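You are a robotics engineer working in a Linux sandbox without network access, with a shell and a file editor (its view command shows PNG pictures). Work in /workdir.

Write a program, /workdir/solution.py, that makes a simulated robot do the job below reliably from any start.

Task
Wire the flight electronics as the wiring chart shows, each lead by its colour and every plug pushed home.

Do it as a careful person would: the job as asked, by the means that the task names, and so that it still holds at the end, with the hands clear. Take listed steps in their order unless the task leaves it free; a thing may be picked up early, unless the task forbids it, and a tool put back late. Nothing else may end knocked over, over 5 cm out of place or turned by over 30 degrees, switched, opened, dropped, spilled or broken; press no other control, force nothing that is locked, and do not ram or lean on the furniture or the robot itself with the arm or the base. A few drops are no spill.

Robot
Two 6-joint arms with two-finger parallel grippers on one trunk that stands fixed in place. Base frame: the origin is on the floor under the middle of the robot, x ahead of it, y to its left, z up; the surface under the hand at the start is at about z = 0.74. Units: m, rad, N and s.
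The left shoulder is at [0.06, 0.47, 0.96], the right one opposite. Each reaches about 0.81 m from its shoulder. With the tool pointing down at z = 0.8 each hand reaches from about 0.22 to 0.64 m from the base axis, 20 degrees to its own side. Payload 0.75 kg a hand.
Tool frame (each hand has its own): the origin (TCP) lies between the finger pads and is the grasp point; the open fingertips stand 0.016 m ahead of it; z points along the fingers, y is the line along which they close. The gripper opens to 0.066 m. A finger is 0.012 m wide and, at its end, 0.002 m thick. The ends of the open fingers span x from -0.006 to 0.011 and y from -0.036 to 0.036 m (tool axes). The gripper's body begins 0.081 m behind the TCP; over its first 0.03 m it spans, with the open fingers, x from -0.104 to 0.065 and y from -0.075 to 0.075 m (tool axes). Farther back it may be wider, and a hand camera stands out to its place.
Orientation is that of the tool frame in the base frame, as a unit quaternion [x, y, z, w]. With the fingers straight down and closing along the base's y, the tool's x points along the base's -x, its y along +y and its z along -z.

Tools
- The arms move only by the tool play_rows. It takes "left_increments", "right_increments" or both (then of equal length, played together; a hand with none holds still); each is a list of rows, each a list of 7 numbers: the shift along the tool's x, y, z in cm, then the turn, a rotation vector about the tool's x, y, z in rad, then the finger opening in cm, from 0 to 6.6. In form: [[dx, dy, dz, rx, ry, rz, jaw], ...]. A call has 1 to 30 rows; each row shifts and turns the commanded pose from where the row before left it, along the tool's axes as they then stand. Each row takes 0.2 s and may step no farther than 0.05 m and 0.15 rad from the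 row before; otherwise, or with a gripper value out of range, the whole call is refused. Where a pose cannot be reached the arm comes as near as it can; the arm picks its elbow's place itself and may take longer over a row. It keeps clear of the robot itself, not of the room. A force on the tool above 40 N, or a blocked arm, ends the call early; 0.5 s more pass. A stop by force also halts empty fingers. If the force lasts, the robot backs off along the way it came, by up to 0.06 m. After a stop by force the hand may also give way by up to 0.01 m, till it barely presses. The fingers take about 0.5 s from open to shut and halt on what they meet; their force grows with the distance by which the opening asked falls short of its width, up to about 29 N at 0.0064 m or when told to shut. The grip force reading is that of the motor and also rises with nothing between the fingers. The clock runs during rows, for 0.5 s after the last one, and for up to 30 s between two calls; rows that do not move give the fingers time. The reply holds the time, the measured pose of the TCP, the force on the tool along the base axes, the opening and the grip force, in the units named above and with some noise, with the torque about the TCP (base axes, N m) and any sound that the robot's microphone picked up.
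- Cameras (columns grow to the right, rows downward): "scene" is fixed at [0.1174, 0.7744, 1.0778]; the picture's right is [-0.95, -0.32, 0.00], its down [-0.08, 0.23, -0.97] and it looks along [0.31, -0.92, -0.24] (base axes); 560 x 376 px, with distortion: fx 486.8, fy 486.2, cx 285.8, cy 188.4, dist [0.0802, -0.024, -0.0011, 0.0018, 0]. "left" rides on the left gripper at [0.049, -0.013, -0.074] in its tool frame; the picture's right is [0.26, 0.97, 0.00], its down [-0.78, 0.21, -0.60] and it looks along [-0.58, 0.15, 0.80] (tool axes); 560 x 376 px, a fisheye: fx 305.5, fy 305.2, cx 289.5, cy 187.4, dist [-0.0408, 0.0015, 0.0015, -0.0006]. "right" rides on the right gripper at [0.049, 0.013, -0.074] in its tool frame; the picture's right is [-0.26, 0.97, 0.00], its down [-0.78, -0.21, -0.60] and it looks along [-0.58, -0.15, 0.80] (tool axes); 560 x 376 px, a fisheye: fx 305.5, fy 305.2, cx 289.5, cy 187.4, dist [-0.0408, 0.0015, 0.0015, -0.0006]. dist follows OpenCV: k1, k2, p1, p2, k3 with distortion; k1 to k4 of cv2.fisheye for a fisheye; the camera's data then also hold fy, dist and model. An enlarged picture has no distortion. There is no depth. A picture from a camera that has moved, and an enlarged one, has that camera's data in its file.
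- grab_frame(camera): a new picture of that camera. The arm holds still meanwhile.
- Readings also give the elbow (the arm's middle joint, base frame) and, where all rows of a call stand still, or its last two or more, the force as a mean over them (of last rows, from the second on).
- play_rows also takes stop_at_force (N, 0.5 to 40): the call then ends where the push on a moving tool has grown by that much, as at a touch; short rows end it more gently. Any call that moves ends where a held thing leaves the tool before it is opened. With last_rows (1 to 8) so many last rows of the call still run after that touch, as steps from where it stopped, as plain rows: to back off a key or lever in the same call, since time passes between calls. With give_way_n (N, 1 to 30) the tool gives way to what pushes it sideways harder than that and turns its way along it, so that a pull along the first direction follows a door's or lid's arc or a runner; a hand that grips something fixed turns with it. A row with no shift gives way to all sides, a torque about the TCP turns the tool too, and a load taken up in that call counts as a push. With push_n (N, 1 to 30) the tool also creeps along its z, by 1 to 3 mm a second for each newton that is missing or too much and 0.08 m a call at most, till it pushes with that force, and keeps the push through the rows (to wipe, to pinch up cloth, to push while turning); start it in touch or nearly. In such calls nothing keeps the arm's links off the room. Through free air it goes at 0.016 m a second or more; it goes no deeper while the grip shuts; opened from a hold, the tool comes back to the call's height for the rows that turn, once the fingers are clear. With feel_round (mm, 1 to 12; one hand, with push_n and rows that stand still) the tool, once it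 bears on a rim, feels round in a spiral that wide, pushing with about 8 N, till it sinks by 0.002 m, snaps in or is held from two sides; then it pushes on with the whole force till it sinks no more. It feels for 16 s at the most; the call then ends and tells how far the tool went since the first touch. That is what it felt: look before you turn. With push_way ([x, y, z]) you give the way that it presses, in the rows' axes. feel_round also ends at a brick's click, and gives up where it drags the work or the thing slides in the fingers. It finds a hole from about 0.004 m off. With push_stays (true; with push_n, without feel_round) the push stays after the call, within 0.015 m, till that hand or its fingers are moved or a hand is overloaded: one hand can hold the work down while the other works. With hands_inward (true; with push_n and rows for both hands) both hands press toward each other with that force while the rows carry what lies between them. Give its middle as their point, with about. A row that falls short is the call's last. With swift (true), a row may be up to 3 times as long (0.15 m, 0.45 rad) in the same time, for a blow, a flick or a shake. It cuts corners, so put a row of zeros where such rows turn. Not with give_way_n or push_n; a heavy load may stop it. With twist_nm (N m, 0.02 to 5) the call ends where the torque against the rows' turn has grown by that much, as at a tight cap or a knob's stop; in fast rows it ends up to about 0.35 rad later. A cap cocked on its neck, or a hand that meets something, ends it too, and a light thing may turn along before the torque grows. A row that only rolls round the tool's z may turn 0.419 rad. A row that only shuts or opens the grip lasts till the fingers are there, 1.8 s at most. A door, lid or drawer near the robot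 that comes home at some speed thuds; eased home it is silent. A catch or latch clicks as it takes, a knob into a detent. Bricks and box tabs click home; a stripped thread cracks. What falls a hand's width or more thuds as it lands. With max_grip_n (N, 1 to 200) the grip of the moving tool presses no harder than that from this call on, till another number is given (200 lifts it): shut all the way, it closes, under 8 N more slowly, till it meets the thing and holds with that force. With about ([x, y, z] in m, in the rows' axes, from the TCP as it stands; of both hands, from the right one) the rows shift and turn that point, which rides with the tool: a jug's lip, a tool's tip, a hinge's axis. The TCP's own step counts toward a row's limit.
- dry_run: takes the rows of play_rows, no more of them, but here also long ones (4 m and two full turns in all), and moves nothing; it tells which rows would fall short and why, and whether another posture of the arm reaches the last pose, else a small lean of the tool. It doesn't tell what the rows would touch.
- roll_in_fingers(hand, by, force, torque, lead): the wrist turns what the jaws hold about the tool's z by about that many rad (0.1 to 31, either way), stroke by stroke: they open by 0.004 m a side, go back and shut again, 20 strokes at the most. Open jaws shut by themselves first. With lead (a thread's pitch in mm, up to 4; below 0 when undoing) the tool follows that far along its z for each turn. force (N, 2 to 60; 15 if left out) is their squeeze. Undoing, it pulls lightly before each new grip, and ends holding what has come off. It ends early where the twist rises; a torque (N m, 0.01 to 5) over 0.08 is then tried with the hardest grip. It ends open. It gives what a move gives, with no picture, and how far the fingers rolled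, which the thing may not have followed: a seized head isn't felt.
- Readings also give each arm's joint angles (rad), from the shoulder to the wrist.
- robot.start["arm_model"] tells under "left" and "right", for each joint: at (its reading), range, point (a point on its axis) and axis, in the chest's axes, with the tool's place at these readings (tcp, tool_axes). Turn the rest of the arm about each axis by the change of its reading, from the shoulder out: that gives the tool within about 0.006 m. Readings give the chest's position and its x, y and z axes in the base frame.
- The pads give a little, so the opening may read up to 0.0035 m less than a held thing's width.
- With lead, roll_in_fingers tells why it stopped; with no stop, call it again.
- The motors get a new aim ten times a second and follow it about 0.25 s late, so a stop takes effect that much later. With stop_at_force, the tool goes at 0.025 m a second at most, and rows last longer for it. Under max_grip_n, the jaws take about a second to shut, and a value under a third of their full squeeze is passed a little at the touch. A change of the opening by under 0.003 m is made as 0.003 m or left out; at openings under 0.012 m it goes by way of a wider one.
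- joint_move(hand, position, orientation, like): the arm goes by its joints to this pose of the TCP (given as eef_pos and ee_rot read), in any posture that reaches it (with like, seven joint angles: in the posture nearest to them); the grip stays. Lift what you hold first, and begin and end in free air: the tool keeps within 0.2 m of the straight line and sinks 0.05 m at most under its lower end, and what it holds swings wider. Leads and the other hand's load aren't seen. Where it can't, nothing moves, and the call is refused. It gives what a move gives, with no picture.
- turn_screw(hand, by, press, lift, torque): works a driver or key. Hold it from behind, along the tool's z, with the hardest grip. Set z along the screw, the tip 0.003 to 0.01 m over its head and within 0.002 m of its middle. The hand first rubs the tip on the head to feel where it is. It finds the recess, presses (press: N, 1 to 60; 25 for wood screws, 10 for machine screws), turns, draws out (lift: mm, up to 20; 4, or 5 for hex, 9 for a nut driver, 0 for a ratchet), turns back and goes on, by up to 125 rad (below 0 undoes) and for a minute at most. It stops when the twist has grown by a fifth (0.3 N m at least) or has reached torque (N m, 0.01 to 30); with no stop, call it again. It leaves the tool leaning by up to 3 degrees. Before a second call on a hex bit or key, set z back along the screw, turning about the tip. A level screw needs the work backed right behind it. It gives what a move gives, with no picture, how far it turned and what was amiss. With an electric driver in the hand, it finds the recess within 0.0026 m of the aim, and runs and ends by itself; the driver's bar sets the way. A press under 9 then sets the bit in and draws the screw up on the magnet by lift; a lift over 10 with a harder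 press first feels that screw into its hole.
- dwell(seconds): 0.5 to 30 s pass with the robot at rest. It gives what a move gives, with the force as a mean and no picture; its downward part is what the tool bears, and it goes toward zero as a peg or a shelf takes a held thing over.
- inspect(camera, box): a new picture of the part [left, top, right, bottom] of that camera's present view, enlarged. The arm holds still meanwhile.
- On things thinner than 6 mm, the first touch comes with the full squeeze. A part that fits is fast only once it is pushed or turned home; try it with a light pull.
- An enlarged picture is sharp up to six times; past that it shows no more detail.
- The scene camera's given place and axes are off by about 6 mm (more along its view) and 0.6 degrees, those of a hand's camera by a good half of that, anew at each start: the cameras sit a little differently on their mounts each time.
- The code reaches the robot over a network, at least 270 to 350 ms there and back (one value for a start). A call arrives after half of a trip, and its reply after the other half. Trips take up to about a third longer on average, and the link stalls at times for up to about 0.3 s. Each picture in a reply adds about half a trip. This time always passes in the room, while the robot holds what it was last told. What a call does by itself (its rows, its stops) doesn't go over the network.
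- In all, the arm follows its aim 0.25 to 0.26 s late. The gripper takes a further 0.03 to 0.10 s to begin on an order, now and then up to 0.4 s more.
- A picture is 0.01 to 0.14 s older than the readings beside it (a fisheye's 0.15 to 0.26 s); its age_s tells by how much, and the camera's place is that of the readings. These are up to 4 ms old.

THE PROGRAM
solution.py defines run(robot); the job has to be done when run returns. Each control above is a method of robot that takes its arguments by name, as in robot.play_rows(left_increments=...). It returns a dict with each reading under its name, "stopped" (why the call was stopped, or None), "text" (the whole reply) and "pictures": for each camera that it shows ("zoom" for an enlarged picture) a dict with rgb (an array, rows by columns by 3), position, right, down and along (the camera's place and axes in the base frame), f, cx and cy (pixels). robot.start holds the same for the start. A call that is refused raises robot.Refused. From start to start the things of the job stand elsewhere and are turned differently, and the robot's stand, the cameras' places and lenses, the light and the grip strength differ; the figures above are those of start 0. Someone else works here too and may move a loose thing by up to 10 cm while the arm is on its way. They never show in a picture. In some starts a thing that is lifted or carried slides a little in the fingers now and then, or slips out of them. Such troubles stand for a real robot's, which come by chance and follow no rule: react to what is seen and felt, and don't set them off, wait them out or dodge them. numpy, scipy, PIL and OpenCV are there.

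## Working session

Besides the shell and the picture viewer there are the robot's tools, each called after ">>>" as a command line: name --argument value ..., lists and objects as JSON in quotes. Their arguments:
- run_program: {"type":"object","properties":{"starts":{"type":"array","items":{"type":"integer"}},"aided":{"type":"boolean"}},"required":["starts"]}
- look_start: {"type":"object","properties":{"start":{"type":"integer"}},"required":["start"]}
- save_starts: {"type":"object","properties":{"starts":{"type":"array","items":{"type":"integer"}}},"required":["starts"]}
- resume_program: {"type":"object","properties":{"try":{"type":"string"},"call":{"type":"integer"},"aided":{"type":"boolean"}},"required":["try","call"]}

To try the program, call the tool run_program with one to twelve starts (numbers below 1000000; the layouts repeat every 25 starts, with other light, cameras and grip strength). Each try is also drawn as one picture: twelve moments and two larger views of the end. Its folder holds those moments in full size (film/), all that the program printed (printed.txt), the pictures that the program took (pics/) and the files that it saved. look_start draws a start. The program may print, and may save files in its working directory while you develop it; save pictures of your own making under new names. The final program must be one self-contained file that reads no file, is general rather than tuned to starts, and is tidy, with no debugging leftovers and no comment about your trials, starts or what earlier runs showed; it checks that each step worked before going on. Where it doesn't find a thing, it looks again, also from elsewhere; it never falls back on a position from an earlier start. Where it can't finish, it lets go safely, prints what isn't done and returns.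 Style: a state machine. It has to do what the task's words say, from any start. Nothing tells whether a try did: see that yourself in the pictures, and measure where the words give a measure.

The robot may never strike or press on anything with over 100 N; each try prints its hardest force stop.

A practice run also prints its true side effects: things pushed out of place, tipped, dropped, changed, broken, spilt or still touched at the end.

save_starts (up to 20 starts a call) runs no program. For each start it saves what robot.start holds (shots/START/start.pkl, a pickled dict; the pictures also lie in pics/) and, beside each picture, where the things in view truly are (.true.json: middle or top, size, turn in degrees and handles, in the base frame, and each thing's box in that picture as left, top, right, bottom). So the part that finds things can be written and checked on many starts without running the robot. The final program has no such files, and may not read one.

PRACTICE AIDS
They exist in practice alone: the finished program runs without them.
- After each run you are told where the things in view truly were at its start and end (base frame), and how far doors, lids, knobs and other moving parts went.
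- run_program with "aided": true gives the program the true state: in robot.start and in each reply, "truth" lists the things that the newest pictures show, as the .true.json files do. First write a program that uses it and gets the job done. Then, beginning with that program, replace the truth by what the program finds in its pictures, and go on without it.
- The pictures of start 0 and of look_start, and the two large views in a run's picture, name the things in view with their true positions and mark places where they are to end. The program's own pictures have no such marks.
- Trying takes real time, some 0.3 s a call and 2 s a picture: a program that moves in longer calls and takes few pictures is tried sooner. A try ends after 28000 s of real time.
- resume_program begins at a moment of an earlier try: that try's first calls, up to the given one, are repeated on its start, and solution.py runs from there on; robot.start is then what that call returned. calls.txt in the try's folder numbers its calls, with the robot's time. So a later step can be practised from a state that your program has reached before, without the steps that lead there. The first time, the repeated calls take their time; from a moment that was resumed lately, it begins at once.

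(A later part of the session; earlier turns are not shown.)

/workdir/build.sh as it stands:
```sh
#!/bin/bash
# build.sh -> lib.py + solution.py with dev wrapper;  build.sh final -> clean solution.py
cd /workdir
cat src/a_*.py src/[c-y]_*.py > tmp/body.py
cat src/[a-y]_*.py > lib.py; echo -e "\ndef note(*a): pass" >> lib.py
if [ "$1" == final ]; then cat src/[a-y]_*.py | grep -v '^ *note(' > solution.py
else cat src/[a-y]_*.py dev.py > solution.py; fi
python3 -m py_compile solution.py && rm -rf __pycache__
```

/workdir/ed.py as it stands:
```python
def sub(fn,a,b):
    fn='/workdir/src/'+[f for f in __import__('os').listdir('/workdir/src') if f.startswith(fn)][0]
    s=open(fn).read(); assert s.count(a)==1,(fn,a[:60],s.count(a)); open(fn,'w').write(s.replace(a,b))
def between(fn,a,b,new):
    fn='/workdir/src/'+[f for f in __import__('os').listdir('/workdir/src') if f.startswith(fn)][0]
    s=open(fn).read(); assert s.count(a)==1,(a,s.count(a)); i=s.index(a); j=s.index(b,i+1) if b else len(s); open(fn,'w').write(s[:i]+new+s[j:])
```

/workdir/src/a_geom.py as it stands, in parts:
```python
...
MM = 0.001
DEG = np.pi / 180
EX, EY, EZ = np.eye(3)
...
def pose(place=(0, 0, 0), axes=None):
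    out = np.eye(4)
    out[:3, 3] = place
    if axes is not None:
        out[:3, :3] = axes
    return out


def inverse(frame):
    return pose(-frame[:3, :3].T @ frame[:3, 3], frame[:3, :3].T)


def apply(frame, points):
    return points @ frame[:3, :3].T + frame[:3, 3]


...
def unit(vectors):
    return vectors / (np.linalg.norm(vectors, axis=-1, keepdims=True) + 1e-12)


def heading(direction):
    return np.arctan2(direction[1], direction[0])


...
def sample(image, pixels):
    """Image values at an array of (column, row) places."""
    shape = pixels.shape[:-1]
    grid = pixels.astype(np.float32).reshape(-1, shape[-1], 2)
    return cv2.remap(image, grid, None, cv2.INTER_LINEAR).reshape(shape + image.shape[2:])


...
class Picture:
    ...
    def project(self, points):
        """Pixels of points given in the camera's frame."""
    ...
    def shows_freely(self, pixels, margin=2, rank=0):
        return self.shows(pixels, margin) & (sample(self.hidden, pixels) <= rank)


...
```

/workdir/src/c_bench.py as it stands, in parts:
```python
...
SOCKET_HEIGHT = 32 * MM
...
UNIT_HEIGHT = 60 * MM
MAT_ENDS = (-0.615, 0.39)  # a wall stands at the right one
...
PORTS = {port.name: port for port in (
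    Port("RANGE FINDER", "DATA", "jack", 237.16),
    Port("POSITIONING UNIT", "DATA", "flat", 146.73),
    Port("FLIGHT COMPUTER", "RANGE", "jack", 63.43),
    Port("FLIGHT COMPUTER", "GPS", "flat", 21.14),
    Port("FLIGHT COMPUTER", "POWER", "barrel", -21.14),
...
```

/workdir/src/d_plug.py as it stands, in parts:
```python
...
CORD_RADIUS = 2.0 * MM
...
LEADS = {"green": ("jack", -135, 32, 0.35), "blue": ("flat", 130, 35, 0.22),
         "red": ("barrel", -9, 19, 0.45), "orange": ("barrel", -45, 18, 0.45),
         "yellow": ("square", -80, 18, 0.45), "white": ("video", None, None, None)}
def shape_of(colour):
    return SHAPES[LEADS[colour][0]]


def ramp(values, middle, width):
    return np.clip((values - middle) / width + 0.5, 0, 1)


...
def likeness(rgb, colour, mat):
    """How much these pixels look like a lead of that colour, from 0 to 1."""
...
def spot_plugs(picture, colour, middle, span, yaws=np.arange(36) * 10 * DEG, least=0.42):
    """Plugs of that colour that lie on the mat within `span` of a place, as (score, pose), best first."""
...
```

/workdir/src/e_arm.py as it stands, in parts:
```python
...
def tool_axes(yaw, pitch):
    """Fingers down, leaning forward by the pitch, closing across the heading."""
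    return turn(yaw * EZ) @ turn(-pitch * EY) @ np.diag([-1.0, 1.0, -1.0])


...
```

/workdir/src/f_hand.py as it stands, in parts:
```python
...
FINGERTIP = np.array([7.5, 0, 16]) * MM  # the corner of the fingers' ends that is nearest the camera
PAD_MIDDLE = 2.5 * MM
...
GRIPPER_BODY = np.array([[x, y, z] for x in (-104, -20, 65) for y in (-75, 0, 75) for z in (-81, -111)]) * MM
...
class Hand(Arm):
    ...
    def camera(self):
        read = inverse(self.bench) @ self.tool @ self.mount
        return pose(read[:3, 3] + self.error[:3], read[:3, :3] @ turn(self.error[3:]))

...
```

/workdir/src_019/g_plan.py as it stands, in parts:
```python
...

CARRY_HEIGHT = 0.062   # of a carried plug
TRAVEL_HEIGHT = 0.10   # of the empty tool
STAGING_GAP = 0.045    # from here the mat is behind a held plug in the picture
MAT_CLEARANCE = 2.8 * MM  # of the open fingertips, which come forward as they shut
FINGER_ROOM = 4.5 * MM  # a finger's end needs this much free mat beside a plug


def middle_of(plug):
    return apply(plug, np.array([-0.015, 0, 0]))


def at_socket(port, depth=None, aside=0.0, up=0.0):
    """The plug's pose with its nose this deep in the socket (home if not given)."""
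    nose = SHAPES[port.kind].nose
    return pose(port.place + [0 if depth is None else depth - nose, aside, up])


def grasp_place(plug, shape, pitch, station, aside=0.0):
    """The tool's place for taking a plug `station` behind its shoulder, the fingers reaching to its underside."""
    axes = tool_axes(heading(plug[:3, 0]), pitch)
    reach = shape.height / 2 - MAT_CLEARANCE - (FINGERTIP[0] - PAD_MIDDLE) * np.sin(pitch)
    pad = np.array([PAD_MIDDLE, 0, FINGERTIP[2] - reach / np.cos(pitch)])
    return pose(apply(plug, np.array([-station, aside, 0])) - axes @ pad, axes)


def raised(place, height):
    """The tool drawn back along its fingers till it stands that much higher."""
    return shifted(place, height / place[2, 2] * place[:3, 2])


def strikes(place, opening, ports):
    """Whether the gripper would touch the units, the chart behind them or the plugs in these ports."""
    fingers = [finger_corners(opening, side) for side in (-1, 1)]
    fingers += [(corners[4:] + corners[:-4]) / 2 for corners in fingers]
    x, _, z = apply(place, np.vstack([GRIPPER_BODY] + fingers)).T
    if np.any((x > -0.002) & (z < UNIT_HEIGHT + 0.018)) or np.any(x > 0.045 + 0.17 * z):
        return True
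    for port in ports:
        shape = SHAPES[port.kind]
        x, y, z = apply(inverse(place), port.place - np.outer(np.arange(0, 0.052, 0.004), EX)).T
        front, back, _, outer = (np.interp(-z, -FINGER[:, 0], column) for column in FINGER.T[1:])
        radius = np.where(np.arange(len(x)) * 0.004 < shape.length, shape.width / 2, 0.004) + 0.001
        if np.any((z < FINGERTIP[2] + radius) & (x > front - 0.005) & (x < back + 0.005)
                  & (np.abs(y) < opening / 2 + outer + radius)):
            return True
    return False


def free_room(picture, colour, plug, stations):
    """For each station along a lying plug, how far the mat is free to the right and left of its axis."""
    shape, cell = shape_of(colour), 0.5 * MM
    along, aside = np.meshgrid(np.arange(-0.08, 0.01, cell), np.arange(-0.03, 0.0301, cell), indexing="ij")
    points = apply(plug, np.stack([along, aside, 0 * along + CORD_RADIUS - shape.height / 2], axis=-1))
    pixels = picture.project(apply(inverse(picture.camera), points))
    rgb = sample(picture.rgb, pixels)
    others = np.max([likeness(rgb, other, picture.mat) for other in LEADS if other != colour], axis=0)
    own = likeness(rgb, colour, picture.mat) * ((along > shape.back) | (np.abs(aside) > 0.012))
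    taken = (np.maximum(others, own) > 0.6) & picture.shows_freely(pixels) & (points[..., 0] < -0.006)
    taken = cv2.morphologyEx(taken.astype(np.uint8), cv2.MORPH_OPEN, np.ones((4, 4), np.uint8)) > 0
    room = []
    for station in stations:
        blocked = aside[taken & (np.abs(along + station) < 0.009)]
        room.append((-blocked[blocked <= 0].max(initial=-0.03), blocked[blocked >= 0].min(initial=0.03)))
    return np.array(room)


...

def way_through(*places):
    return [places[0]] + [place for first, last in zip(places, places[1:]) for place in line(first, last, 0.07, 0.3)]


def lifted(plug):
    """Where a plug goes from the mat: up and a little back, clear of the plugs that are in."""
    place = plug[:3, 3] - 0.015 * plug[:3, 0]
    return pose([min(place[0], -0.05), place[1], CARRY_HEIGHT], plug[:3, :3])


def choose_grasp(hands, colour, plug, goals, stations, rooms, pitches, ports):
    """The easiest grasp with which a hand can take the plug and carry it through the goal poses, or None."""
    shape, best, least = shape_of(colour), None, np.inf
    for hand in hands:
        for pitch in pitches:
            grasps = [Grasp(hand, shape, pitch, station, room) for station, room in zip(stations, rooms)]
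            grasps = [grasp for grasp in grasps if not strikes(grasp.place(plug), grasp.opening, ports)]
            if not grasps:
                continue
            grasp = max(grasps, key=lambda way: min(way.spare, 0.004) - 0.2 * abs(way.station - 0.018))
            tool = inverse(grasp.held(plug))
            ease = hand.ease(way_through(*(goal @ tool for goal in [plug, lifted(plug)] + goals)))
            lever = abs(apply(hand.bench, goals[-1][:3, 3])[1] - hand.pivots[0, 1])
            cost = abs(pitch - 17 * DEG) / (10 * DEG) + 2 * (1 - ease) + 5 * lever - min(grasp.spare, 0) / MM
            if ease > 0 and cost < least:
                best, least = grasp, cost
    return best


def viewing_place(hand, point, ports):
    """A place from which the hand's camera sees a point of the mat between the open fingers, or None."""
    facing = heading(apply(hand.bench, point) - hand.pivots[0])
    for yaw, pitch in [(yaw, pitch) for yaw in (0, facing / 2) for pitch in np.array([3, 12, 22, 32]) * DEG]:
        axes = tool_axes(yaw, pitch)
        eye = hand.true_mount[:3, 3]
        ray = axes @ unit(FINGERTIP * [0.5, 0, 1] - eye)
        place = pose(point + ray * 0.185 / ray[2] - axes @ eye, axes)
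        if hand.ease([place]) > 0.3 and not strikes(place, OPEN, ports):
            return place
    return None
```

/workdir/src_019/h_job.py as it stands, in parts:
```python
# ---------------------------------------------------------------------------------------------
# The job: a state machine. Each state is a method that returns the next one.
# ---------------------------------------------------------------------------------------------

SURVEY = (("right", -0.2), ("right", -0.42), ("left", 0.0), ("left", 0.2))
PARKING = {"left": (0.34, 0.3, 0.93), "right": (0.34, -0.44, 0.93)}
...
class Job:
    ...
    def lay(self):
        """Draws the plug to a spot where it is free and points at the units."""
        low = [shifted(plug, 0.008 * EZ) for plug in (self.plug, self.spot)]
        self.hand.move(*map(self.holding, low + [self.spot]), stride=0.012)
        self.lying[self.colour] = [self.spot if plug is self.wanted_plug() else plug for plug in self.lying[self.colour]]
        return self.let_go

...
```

```bash
cd /workdir && python3 - <<'EOF'
import sys; sys.path.insert(0,'/workdir')
from ed import *
between('g','# ------','CARRY_HEIGHT =','''# ---------------------------------------------------------------------------------------------
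# Grasps: where and how to take a plug.
# ---------------------------------------------------------------------------------------------

''')
between('g','def grasp_place(','def raised(','''def way_in(port):
    """The poses through which a carried plug comes to its socket."""
    return [at_socket(port, -STAGING_GAP, up=CARRY_HEIGHT - SOCKET_HEIGHT),
            at_socket(port, -STAGING_GAP, up=0.004), at_socket(port)]


''')
sub('g','def at_socket(port, depth=None, aside=0.0, up=0.0):','def at_socket(port, depth=None, up=0.0):')
sub('g','depth - nose, aside, up])','depth - nose, 0, up])')
sub('g','''    """Whether the gripper would touch the units, the chart behind them or the plugs in these ports."""''',
'''    """Whether the gripper would touch the units, the chart behind them, the wall or the plugs in these ports."""''')
sub('g','''    x, _, z = apply(place, np.vstack([GRIPPER_BODY] + fingers)).T
    if np.any((x > -0.002) & (z < UNIT_HEIGHT + 0.018)) or np.any(x > 0.045 + 0.17 * z):''',
'''    x, y, z = apply(place, np.vstack([GRIPPER_BODY] + fingers)).T
    if np.any((x > -0.002) & (z < UNIT_HEIGHT + 0.018) | (x > 0.045 + 0.17 * z) | (y < MAT_ENDS[0])):''')
between('g','def free_room(','def way_through(','''def clutter(picture, colour, points):
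    """How much the picture shows other leads, and the lead of that colour, at a grid of points."""
    pixels = picture.project(apply(inverse(picture.camera), points))
    rgb, seen = sample(picture.rgb, pixels), picture.shows_freely(pixels) & (points[..., 0] < -0.006)
    others = np.max([likeness(rgb, other, picture.mat) for other in LEADS if other != colour], axis=0)
    return others * seen, likeness(rgb, colour, picture.mat) * seen


def free_room(picture, colour, plug, stations):
    """For each station along a lying plug, how far the mat is free to the right and left of its axis."""
    shape, cell = shape_of(colour), 0.5 * MM
    along, aside = np.meshgrid(np.arange(-0.08, 0.01, cell), np.arange(-0.03, 0.0301, cell), indexing="ij")
    points = apply(plug, np.stack([along, aside, 0 * along + CORD_RADIUS - shape.height / 2], axis=-1))
    others, own = clutter(picture, colour, points)
    taken = np.maximum(others, own * ((along > shape.back) | (np.abs(aside) > 0.012))) > 0.7
    taken = cv2.morphologyEx(taken.astype(np.uint8), cv2.MORPH_OPEN, np.ones((4, 4), np.uint8)) > 0
    room = {}
    for station in stations:
        blocked = aside[taken & (np.abs(along + station) < 0.009)]
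        room[station] = -blocked[blocked <= 0].max(initial=-0.03), blocked[blocked >= 0].min(initial=0.03)
    return room


class Grasp:
    """A way to take a plug: with which hand and lean, how far behind its shoulder, and how far apart the fingers."""

    def __init__(self, hand, shape, pitch, station, room, is_on_mat):
        self.hand, self.shape, self.pitch, self.station = hand, shape, pitch, station
        self.width = shape.width if station < shape.length else 0.007 if station < -shape.back else 2 * CORD_RADIUS
        self.spare = np.min(room) - self.width / 2 - FINGER_ROOM
        right, left = np.clip((np.array(room) - self.width / 2 - 2.5 * MM) / 2, 2 * MM, 7 * MM)
        self.opening, self.aside = self.width + right + left, (left - right) / 2
        clearance = MAT_CLEARANCE if station < -shape.back else MAT_CLEARANCE / 2
        self.reach = shape.height / 2 - clearance if is_on_mat else 8 * MM

    def place(self, plug, is_shut=False):
        """The tool's place at the plug, its fingertips by `reach` below the plug's axis."""
        axes = tool_axes(heading(plug[:3, 0]), self.pitch)
        beyond = (self.reach - (FINGERTIP[0] - PAD_MIDDLE) * np.sin(self.pitch)) / np.cos(self.pitch)
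        pad = np.array([PAD_MIDDLE, 0, FINGERTIP[2] - beyond])
        return pose(apply(plug, -self.station * EX) + (not is_shut) * self.aside * axes[:, 1] - axes @ pad, axes)

    def held(self, plug):
        """The plug's pose in the tool frame once the fingers have centred and squared it."""
        upright = unit(np.cross(EZ, plug[:3, 0]))
        squared = pose(plug[:3, 3], np.c_[plug[:3, 0], upright, np.cross(plug[:3, 0], upright)])
        return inverse(self.place(plug, is_shut=True)) @ squared


''')
between('g','def choose_grasp(','def viewing_place(','''def choose_grasp(hands, shape, plug, goals, rooms, pitches, ports, is_on_mat=True):
    """The easiest grasp with which a hand can take the plug and carry it through the goal poses, or None."""
    best, least = None, np.inf
    for hand, pitch in itertools.product(hands, pitches):
        grasps = [Grasp(hand, shape, pitch, station, room, is_on_mat) for station, room in rooms.items()]
        grasps = [grasp for grasp in grasps if not strikes(grasp.place(plug), grasp.opening, ports)]
        if not grasps:
            continue
        grasp = max(grasps, key=lambda way: min(way.spare, 0.004) - 0.2 * abs(way.station - BEST_STATION))
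        tool = inverse(grasp.held(plug))
        lever = abs(apply(hand.bench, goals[-1][:3, 3])[1] - hand.pivots[0, 1])
        cost = abs(pitch - 17 * DEG) / (10 * DEG) + 5 * lever - min(grasp.spare, 0) / MM
        if cost < least and not strikes(goals[-1] @ tool, grasp.width, []):
            over = pose(lifted(plug)[:3, 3])
            ease = hand.ease(way_through(*(goal @ tool for goal in [over, plug, lifted(plug)] + goals)))
            if ease > 0 and cost + 2 * (1 - ease) < least:
                best, least = grasp, cost + 2 * (1 - ease)
    return best


''')
sub('g','''FINGER_ROOM = 4.5 * MM  # a finger's end needs this much free mat beside a plug
''','''FINGER_ROOM = 4.5 * MM  # a finger's end needs this much free mat beside a plug
BEST_STATION = 18 * MM
PLUGGING_STATIONS = np.array([15, 18, 21]) * MM
MOVING_STATIONS = np.array([9, 12, 24, 34, 50]) * MM
PLUGGING_PITCHES = np.arange(15, 46, 5) * DEG
MOVING_PITCHES = np.array([15, 5, 25, 35, 45]) * DEG
ALL_CLEAR = {BEST_STATION: (0.03, 0.03)}
''')
EOF
git mv 2>/dev/null; mv src/h_job.py src/j_job.py
cat > src/h_order.py <<'EOF'
# ---------------------------------------------------------------------------------------------
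# Leads, and the order of work: a lead that is in should not run over a plug that is still loose.
# ---------------------------------------------------------------------------------------------

# The wiring chart: each lead's two sockets, the left one first.
WIRING = {"green": ("RANGE FINDER DATA", "FLIGHT COMPUTER RANGE"),
          "blue": ("POSITIONING UNIT DATA", "FLIGHT COMPUTER GPS"),
          "red": ("FLIGHT COMPUTER POWER", "POWER MODULE 5 V"),
          "yellow": ("FLIGHT COMPUTER LINK", "VIDEO RADIO LINK"),
          "orange": ("POWER MODULE 12 V", "VIDEO RADIO POWER"),
          "white": ("VIDEO RADIO VIDEO", "SURVEY CAMERA VIDEO")}

CORD_LENGTH = 0.38
TRIES_PER_LEAD = 14
SHIFTS_PER_LEAD = 3
SHIFT_COST = 0.5  # of laying a plug aside beforehand, against the crowding that this saves


def is_in_sight(picture, plug):
    corners = apply(plug, np.array([[x, y, 0] for x in (0.004, -0.02, -0.044) for y in (-0.008, 0.008)]))
    pixels = picture.project(apply(inverse(picture.camera), corners))
    return picture.shows_freely(pixels[None]).all() and np.linalg.norm(corners[0] - picture.camera[:3, 3]) < 0.36


def distance(plug, other):
    return np.linalg.norm((middle_of(plug) - middle_of(other))[:2])


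class Lead:
    """A lead: which of its sockets are filled, where its loose plugs lie, and where its loop first lay.

    A `stage` names, for each loose plug, the port that it will have gone into by then, or None.
    """

    def __init__(self, colour):
        self.colour, self.shape = colour, shape_of(colour)
        self.ports = [PORTS[name] for name in WIRING[colour]]
        self.filled, self.loose = [], []
        self.loop = (self.ports[0].place + self.ports[1].place) / 2 - 0.25 * EX
        self.last_place = self.loop + 0.15 * EX
        self.tries = self.shifts = 0

    def has_lost_plug(self):
        return len(self.filled) + len(self.loose) < 2 and self.tries < TRIES_PER_LEAD

    def record(self, picture):
        """Brings the loose plugs up to date with a picture."""
        wanted = 2 - len(self.filled)
        found = spot_plugs(picture, self.colour, [-0.14, picture.camera[1, 3]], 0.2) if wanted else []
        sure = [plug for score, plug in found if score > 0.8]
        unseen = [plug for plug in self.loose if not is_in_sight(picture, plug)]
        likely = [plug for score, plug in found if score <= 0.8 and is_in_sight(picture, plug)
                  and (score > 0.6 or any(distance(plug, old) < 0.03 for old in self.loose))]
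        kept = []
        for plugs, apart in ((sure, 0.012), (unseen, 0.03), (likely, 0.025)):
            kept += [plug for plug in plugs if all(distance(plug, other) > apart for other in kept)]
        self.loose = sorted(kept[:wanted], key=lambda plug: -middle_of(plug)[1])
        if self.loose and not self.filled and not self.tries:
            self.loop = np.mean([apply(plug, -0.2 * EX) for plug in self.loose], axis=0)
            self.last_place = middle_of(self.loose[0])

    def nearest(self, plug):
        """The number of the loose plug that lies about where this one is, or None."""
        near = [k for k, other in enumerate(self.loose) if distance(plug, other) < 0.04]
        return min(near, key=lambda k: distance(plug, self.loose[k]), default=None)

    def stages(self):
        """Every stage that the lead can go through, the present one first."""
        ports = [None] + [port for port in self.ports if port not in self.filled and self.tries < TRIES_PER_LEAD]
        return [stage for stage in itertools.product(ports, repeat=len(self.loose))
                if all(stage.count(port) < 2 for port in ports[1:])]

    def obstacles(self, stage, without=None):
        """Likely courses of the lead at a stage, as points (x, y, room needed beside it, harm in touching it).

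        The end with the plug numbered `without` is left out.
        """
        ends = [at_socket(port) for port in self.filled]
        ends += [plug if port is None else at_socket(port) for plug, port in zip(self.loose, stage)]
        ends += [pose(self.loop + 0.2 * EX)] * (2 - len(ends))
        if without is not None:
            ends.append(ends.pop(len(self.filled) + without))
        share = np.linspace(0, 1, 41)[:, None]
        weights = np.hstack([(1 - share) ** 3, 3 * share * (1 - share) ** 2, 3 * share ** 2 * (1 - share), share ** 3])
        boots = [apply(end, self.shape.back * EX)[:2] for end in ends]
        bodies = [np.c_[apply(end, np.outer(np.linspace(0, self.shape.back, 5), EX))[:, :2],
                        np.tile((0.034, 6) if end[2, 3] > 0.025 else (0.026, 1.5), (5, 1))] for end in ends]
        courses = []
        for pull in (0.2, 0.7, 1.2):
            ways = [unit((pull - 1) * end[:2, 0] + pull * unit(self.loop[:2] - boot)) for end, boot in zip(ends, boots)]
            for reach in np.arange(0.02, 0.3, 0.02):
                cord = weights @ [boots[0], boots[0] + reach * ways[0], boots[1] + reach * ways[1], boots[1]]
                along = np.r_[0, np.cumsum(np.linalg.norm(np.diff(cord, axis=0), axis=1))]
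                if along[-1] > CORD_LENGTH:
                    break
            aloft = np.max([(end[2, 3] > 0.025) * ramp(-far, -0.07, 0.08)
                            for end, far in zip(ends, (along, along[-1] - along))], axis=0)
            course = np.vstack([bodies[0], np.c_[cord, 0.017 + 0.007 * aloft, 1 + aloft], bodies[1]])
            courses.append(course if without is None else course[:26])
        return np.array(courses)


def crowding(plugs, obstacles):
    """For each of these lying plugs, how likely the fingers are to meet a lead there, weighed by the harm."""
    grips = np.array([apply(plug, np.outer([-0.008, -0.018, -0.028, -0.036], EX))[:, :2] for plug in plugs])
    gaps = np.linalg.norm(grips[:, None, None] - obstacles[None, :, :, None, :2], axis=-1).min(axis=-1)
    return (obstacles[..., 3] * ramp(obstacles[..., 2] - gaps, 0, 0.012)).max(axis=2).mean(axis=1)


def crowding_at(stages, lead, number, plugs):
    """The crowding that one of a lead's loose plugs would meet at each of these poses, with the leads at these stages."""
    return sum(crowding(plugs, other.obstacles(stage, number if other is lead else None))
               for other, stage in stages.items())


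def best_order(leads, near):
    """The least costly order, as (lead, number of the plug, port, the leads' stages before that move).

    Among orders that are about as good, it begins close to the place `near`.
    """
    stages = [lead.stages() for lead in leads]
    obstacles = [[lead.obstacles(stage) for stage in own] for lead, own in zip(leads, stages)]
    moves, value = [], np.zeros([len(own) for own in stages])
    for axis, lead in enumerate(leads):
        for number, plug in enumerate(lead.loose):
            own = [lead.obstacles(stage, number) for stage in stages[axis]]
            tables = [[crowding([plug], course)[0] for course in (own if other is lead else courses)]
                      for other, courses in zip(leads, obstacles)]
            risk = sum(np.ix_(*tables))
            cap = risk.flat[0] + SHIFT_COST if lead.shifts < SHIFTS_PER_LEAD else np.inf
            cost = np.moveaxis(np.minimum(risk, cap) + 0.05 * risk, axis, 0)
            for (first, before), (second, after) in itertools.permutations(enumerate(stages[axis]), 2):
                if before[number] is None and after[number] and before == after[:number] + (None,) + after[number + 1:]:
                    way = abs(after[number].place[1] - plug[1, 3])
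                    is_crossed = len(before) == 2 and after[number] is not lead.ports[number]
                    moves.append((axis, number, first, second, cost[first] + 2 * way ** 2 + 0.05 * is_crossed))
                    np.moveaxis(value, axis, 0)[first] = np.inf
    for _ in range(sum(len(lead.loose) for lead in leads)):
        for axis, _, first, second, cost in moves:
            view = np.moveaxis(value, axis, 0)
            view[first] = np.minimum(view[first], view[second] + cost)

    state, order = [0] * len(leads), []

    def total(move):
        axis, number, _, second, cost = move
        rest = tuple(state[:axis] + state[axis + 1:])
        detour = abs(leads[axis].loose[number][1, 3] - near[1])
        return cost[rest] + np.moveaxis(value, axis, 0)[second][rest] + 0.15 * detour

    while options := [move for move in moves if move[2] == state[move[0]]]:
        axis, number, _, second, _ = min(options, key=total)
        port = stages[axis][second][number]
        order.append((leads[axis], number, port, {lead: own[k] for lead, own, k in zip(leads, stages, state)}))
        state[axis], near = second, port.place
    return order


def plug_in_the_way(order):
    """The move, if any, whose plug had better be laid aside before the first move crowds it."""
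    for move in order[1:]:
        lead, number, _, stages = move
        now, next_up, then = (crowding_at(at, lead, number, [lead.loose[number]])[0]
                              for at in (order[0][3], order[1][3], stages))
        if lead.shifts < SHIFTS_PER_LEAD and then > now + SHIFT_COST and next_up > now + 0.15:
            return move
    return None


def free_spots(picture, lead, number, port, now, then, toll):
    """Poses on the mat at which a loose plug would be free both now and then, as (cost, pose), best first.

    Each metre of the way there costs `toll`.
    """
    plug, shape = lead.loose[number], lead.shape
    spots = [pose([x, y, shape.height / 2]) for x in np.arange(-0.035, -0.2, -0.015)
             for y in np.clip(plug[1, 3] + np.arange(-0.15, 0.151, 0.006), MAT_ENDS[0] + 0.11, MAT_ENDS[1] - 0.06)]
    ends = [at_socket(other) for other in lead.filled] + [end for k, end in enumerate(lead.loose) if k != number]
    spots = [spot for spot in spots if all(distance(spot, end) < 0.7 * CORD_LENGTH for end in ends)]
    if not spots:
        return []
    places = np.array([spot[:3, 3] for spot in spots])
    costs = crowding_at(now, lead, number, spots) + crowding_at(then, lead, number, spots)
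    costs += toll * np.linalg.norm(places - plug[:3, 3], axis=1)
    costs += np.abs(places[:, 1] - port.place[1]) + np.abs(places[:, 0] + 0.09)
    if picture is not None:
        patch = np.array([[x, y, -shape.height / 2] for x in np.arange(-0.034, 0, 0.003)
                          for y in np.arange(-0.018, 0.0181, 0.002)])
        costs += 10 * (clutter(picture, lead.colour, places[:, None] + patch)[0] > 0.7).mean(axis=1)
    return [(costs[k], spots[k]) for k in np.argsort(costs)]


EOF
grep -n "src/" build.sh; python3 --version
```

```text
4:cat src/a_*.py src/[c-y]_*.py > tmp/body.py
5:cat src/[a-y]_*.py > lib.py; echo -e "\ndef note(*a): pass" >> lib.py
6:if [ "$1" == final ]; then cat src/[a-y]_*.py | grep -v '^ *note(' > solution.py
7:else cat src/[a-y]_*.py dev.py > solution.py; fi
Python 3.13.15Traceback (most recent call last):
  File "<stdin>", line 3, in <module>
  File "/workdir/ed.py", line 6, in between
    s=open(fn).read(); assert s.count(a)==1,(a,s.count(a)); i=s.index(a); j=s.index(b,i+1) if b else len(s); open(fn,'w').write(s[:i]+new+s[j:])
                              ^^^^^^^^^^^^^
AssertionError: ('# ------', 2)
```

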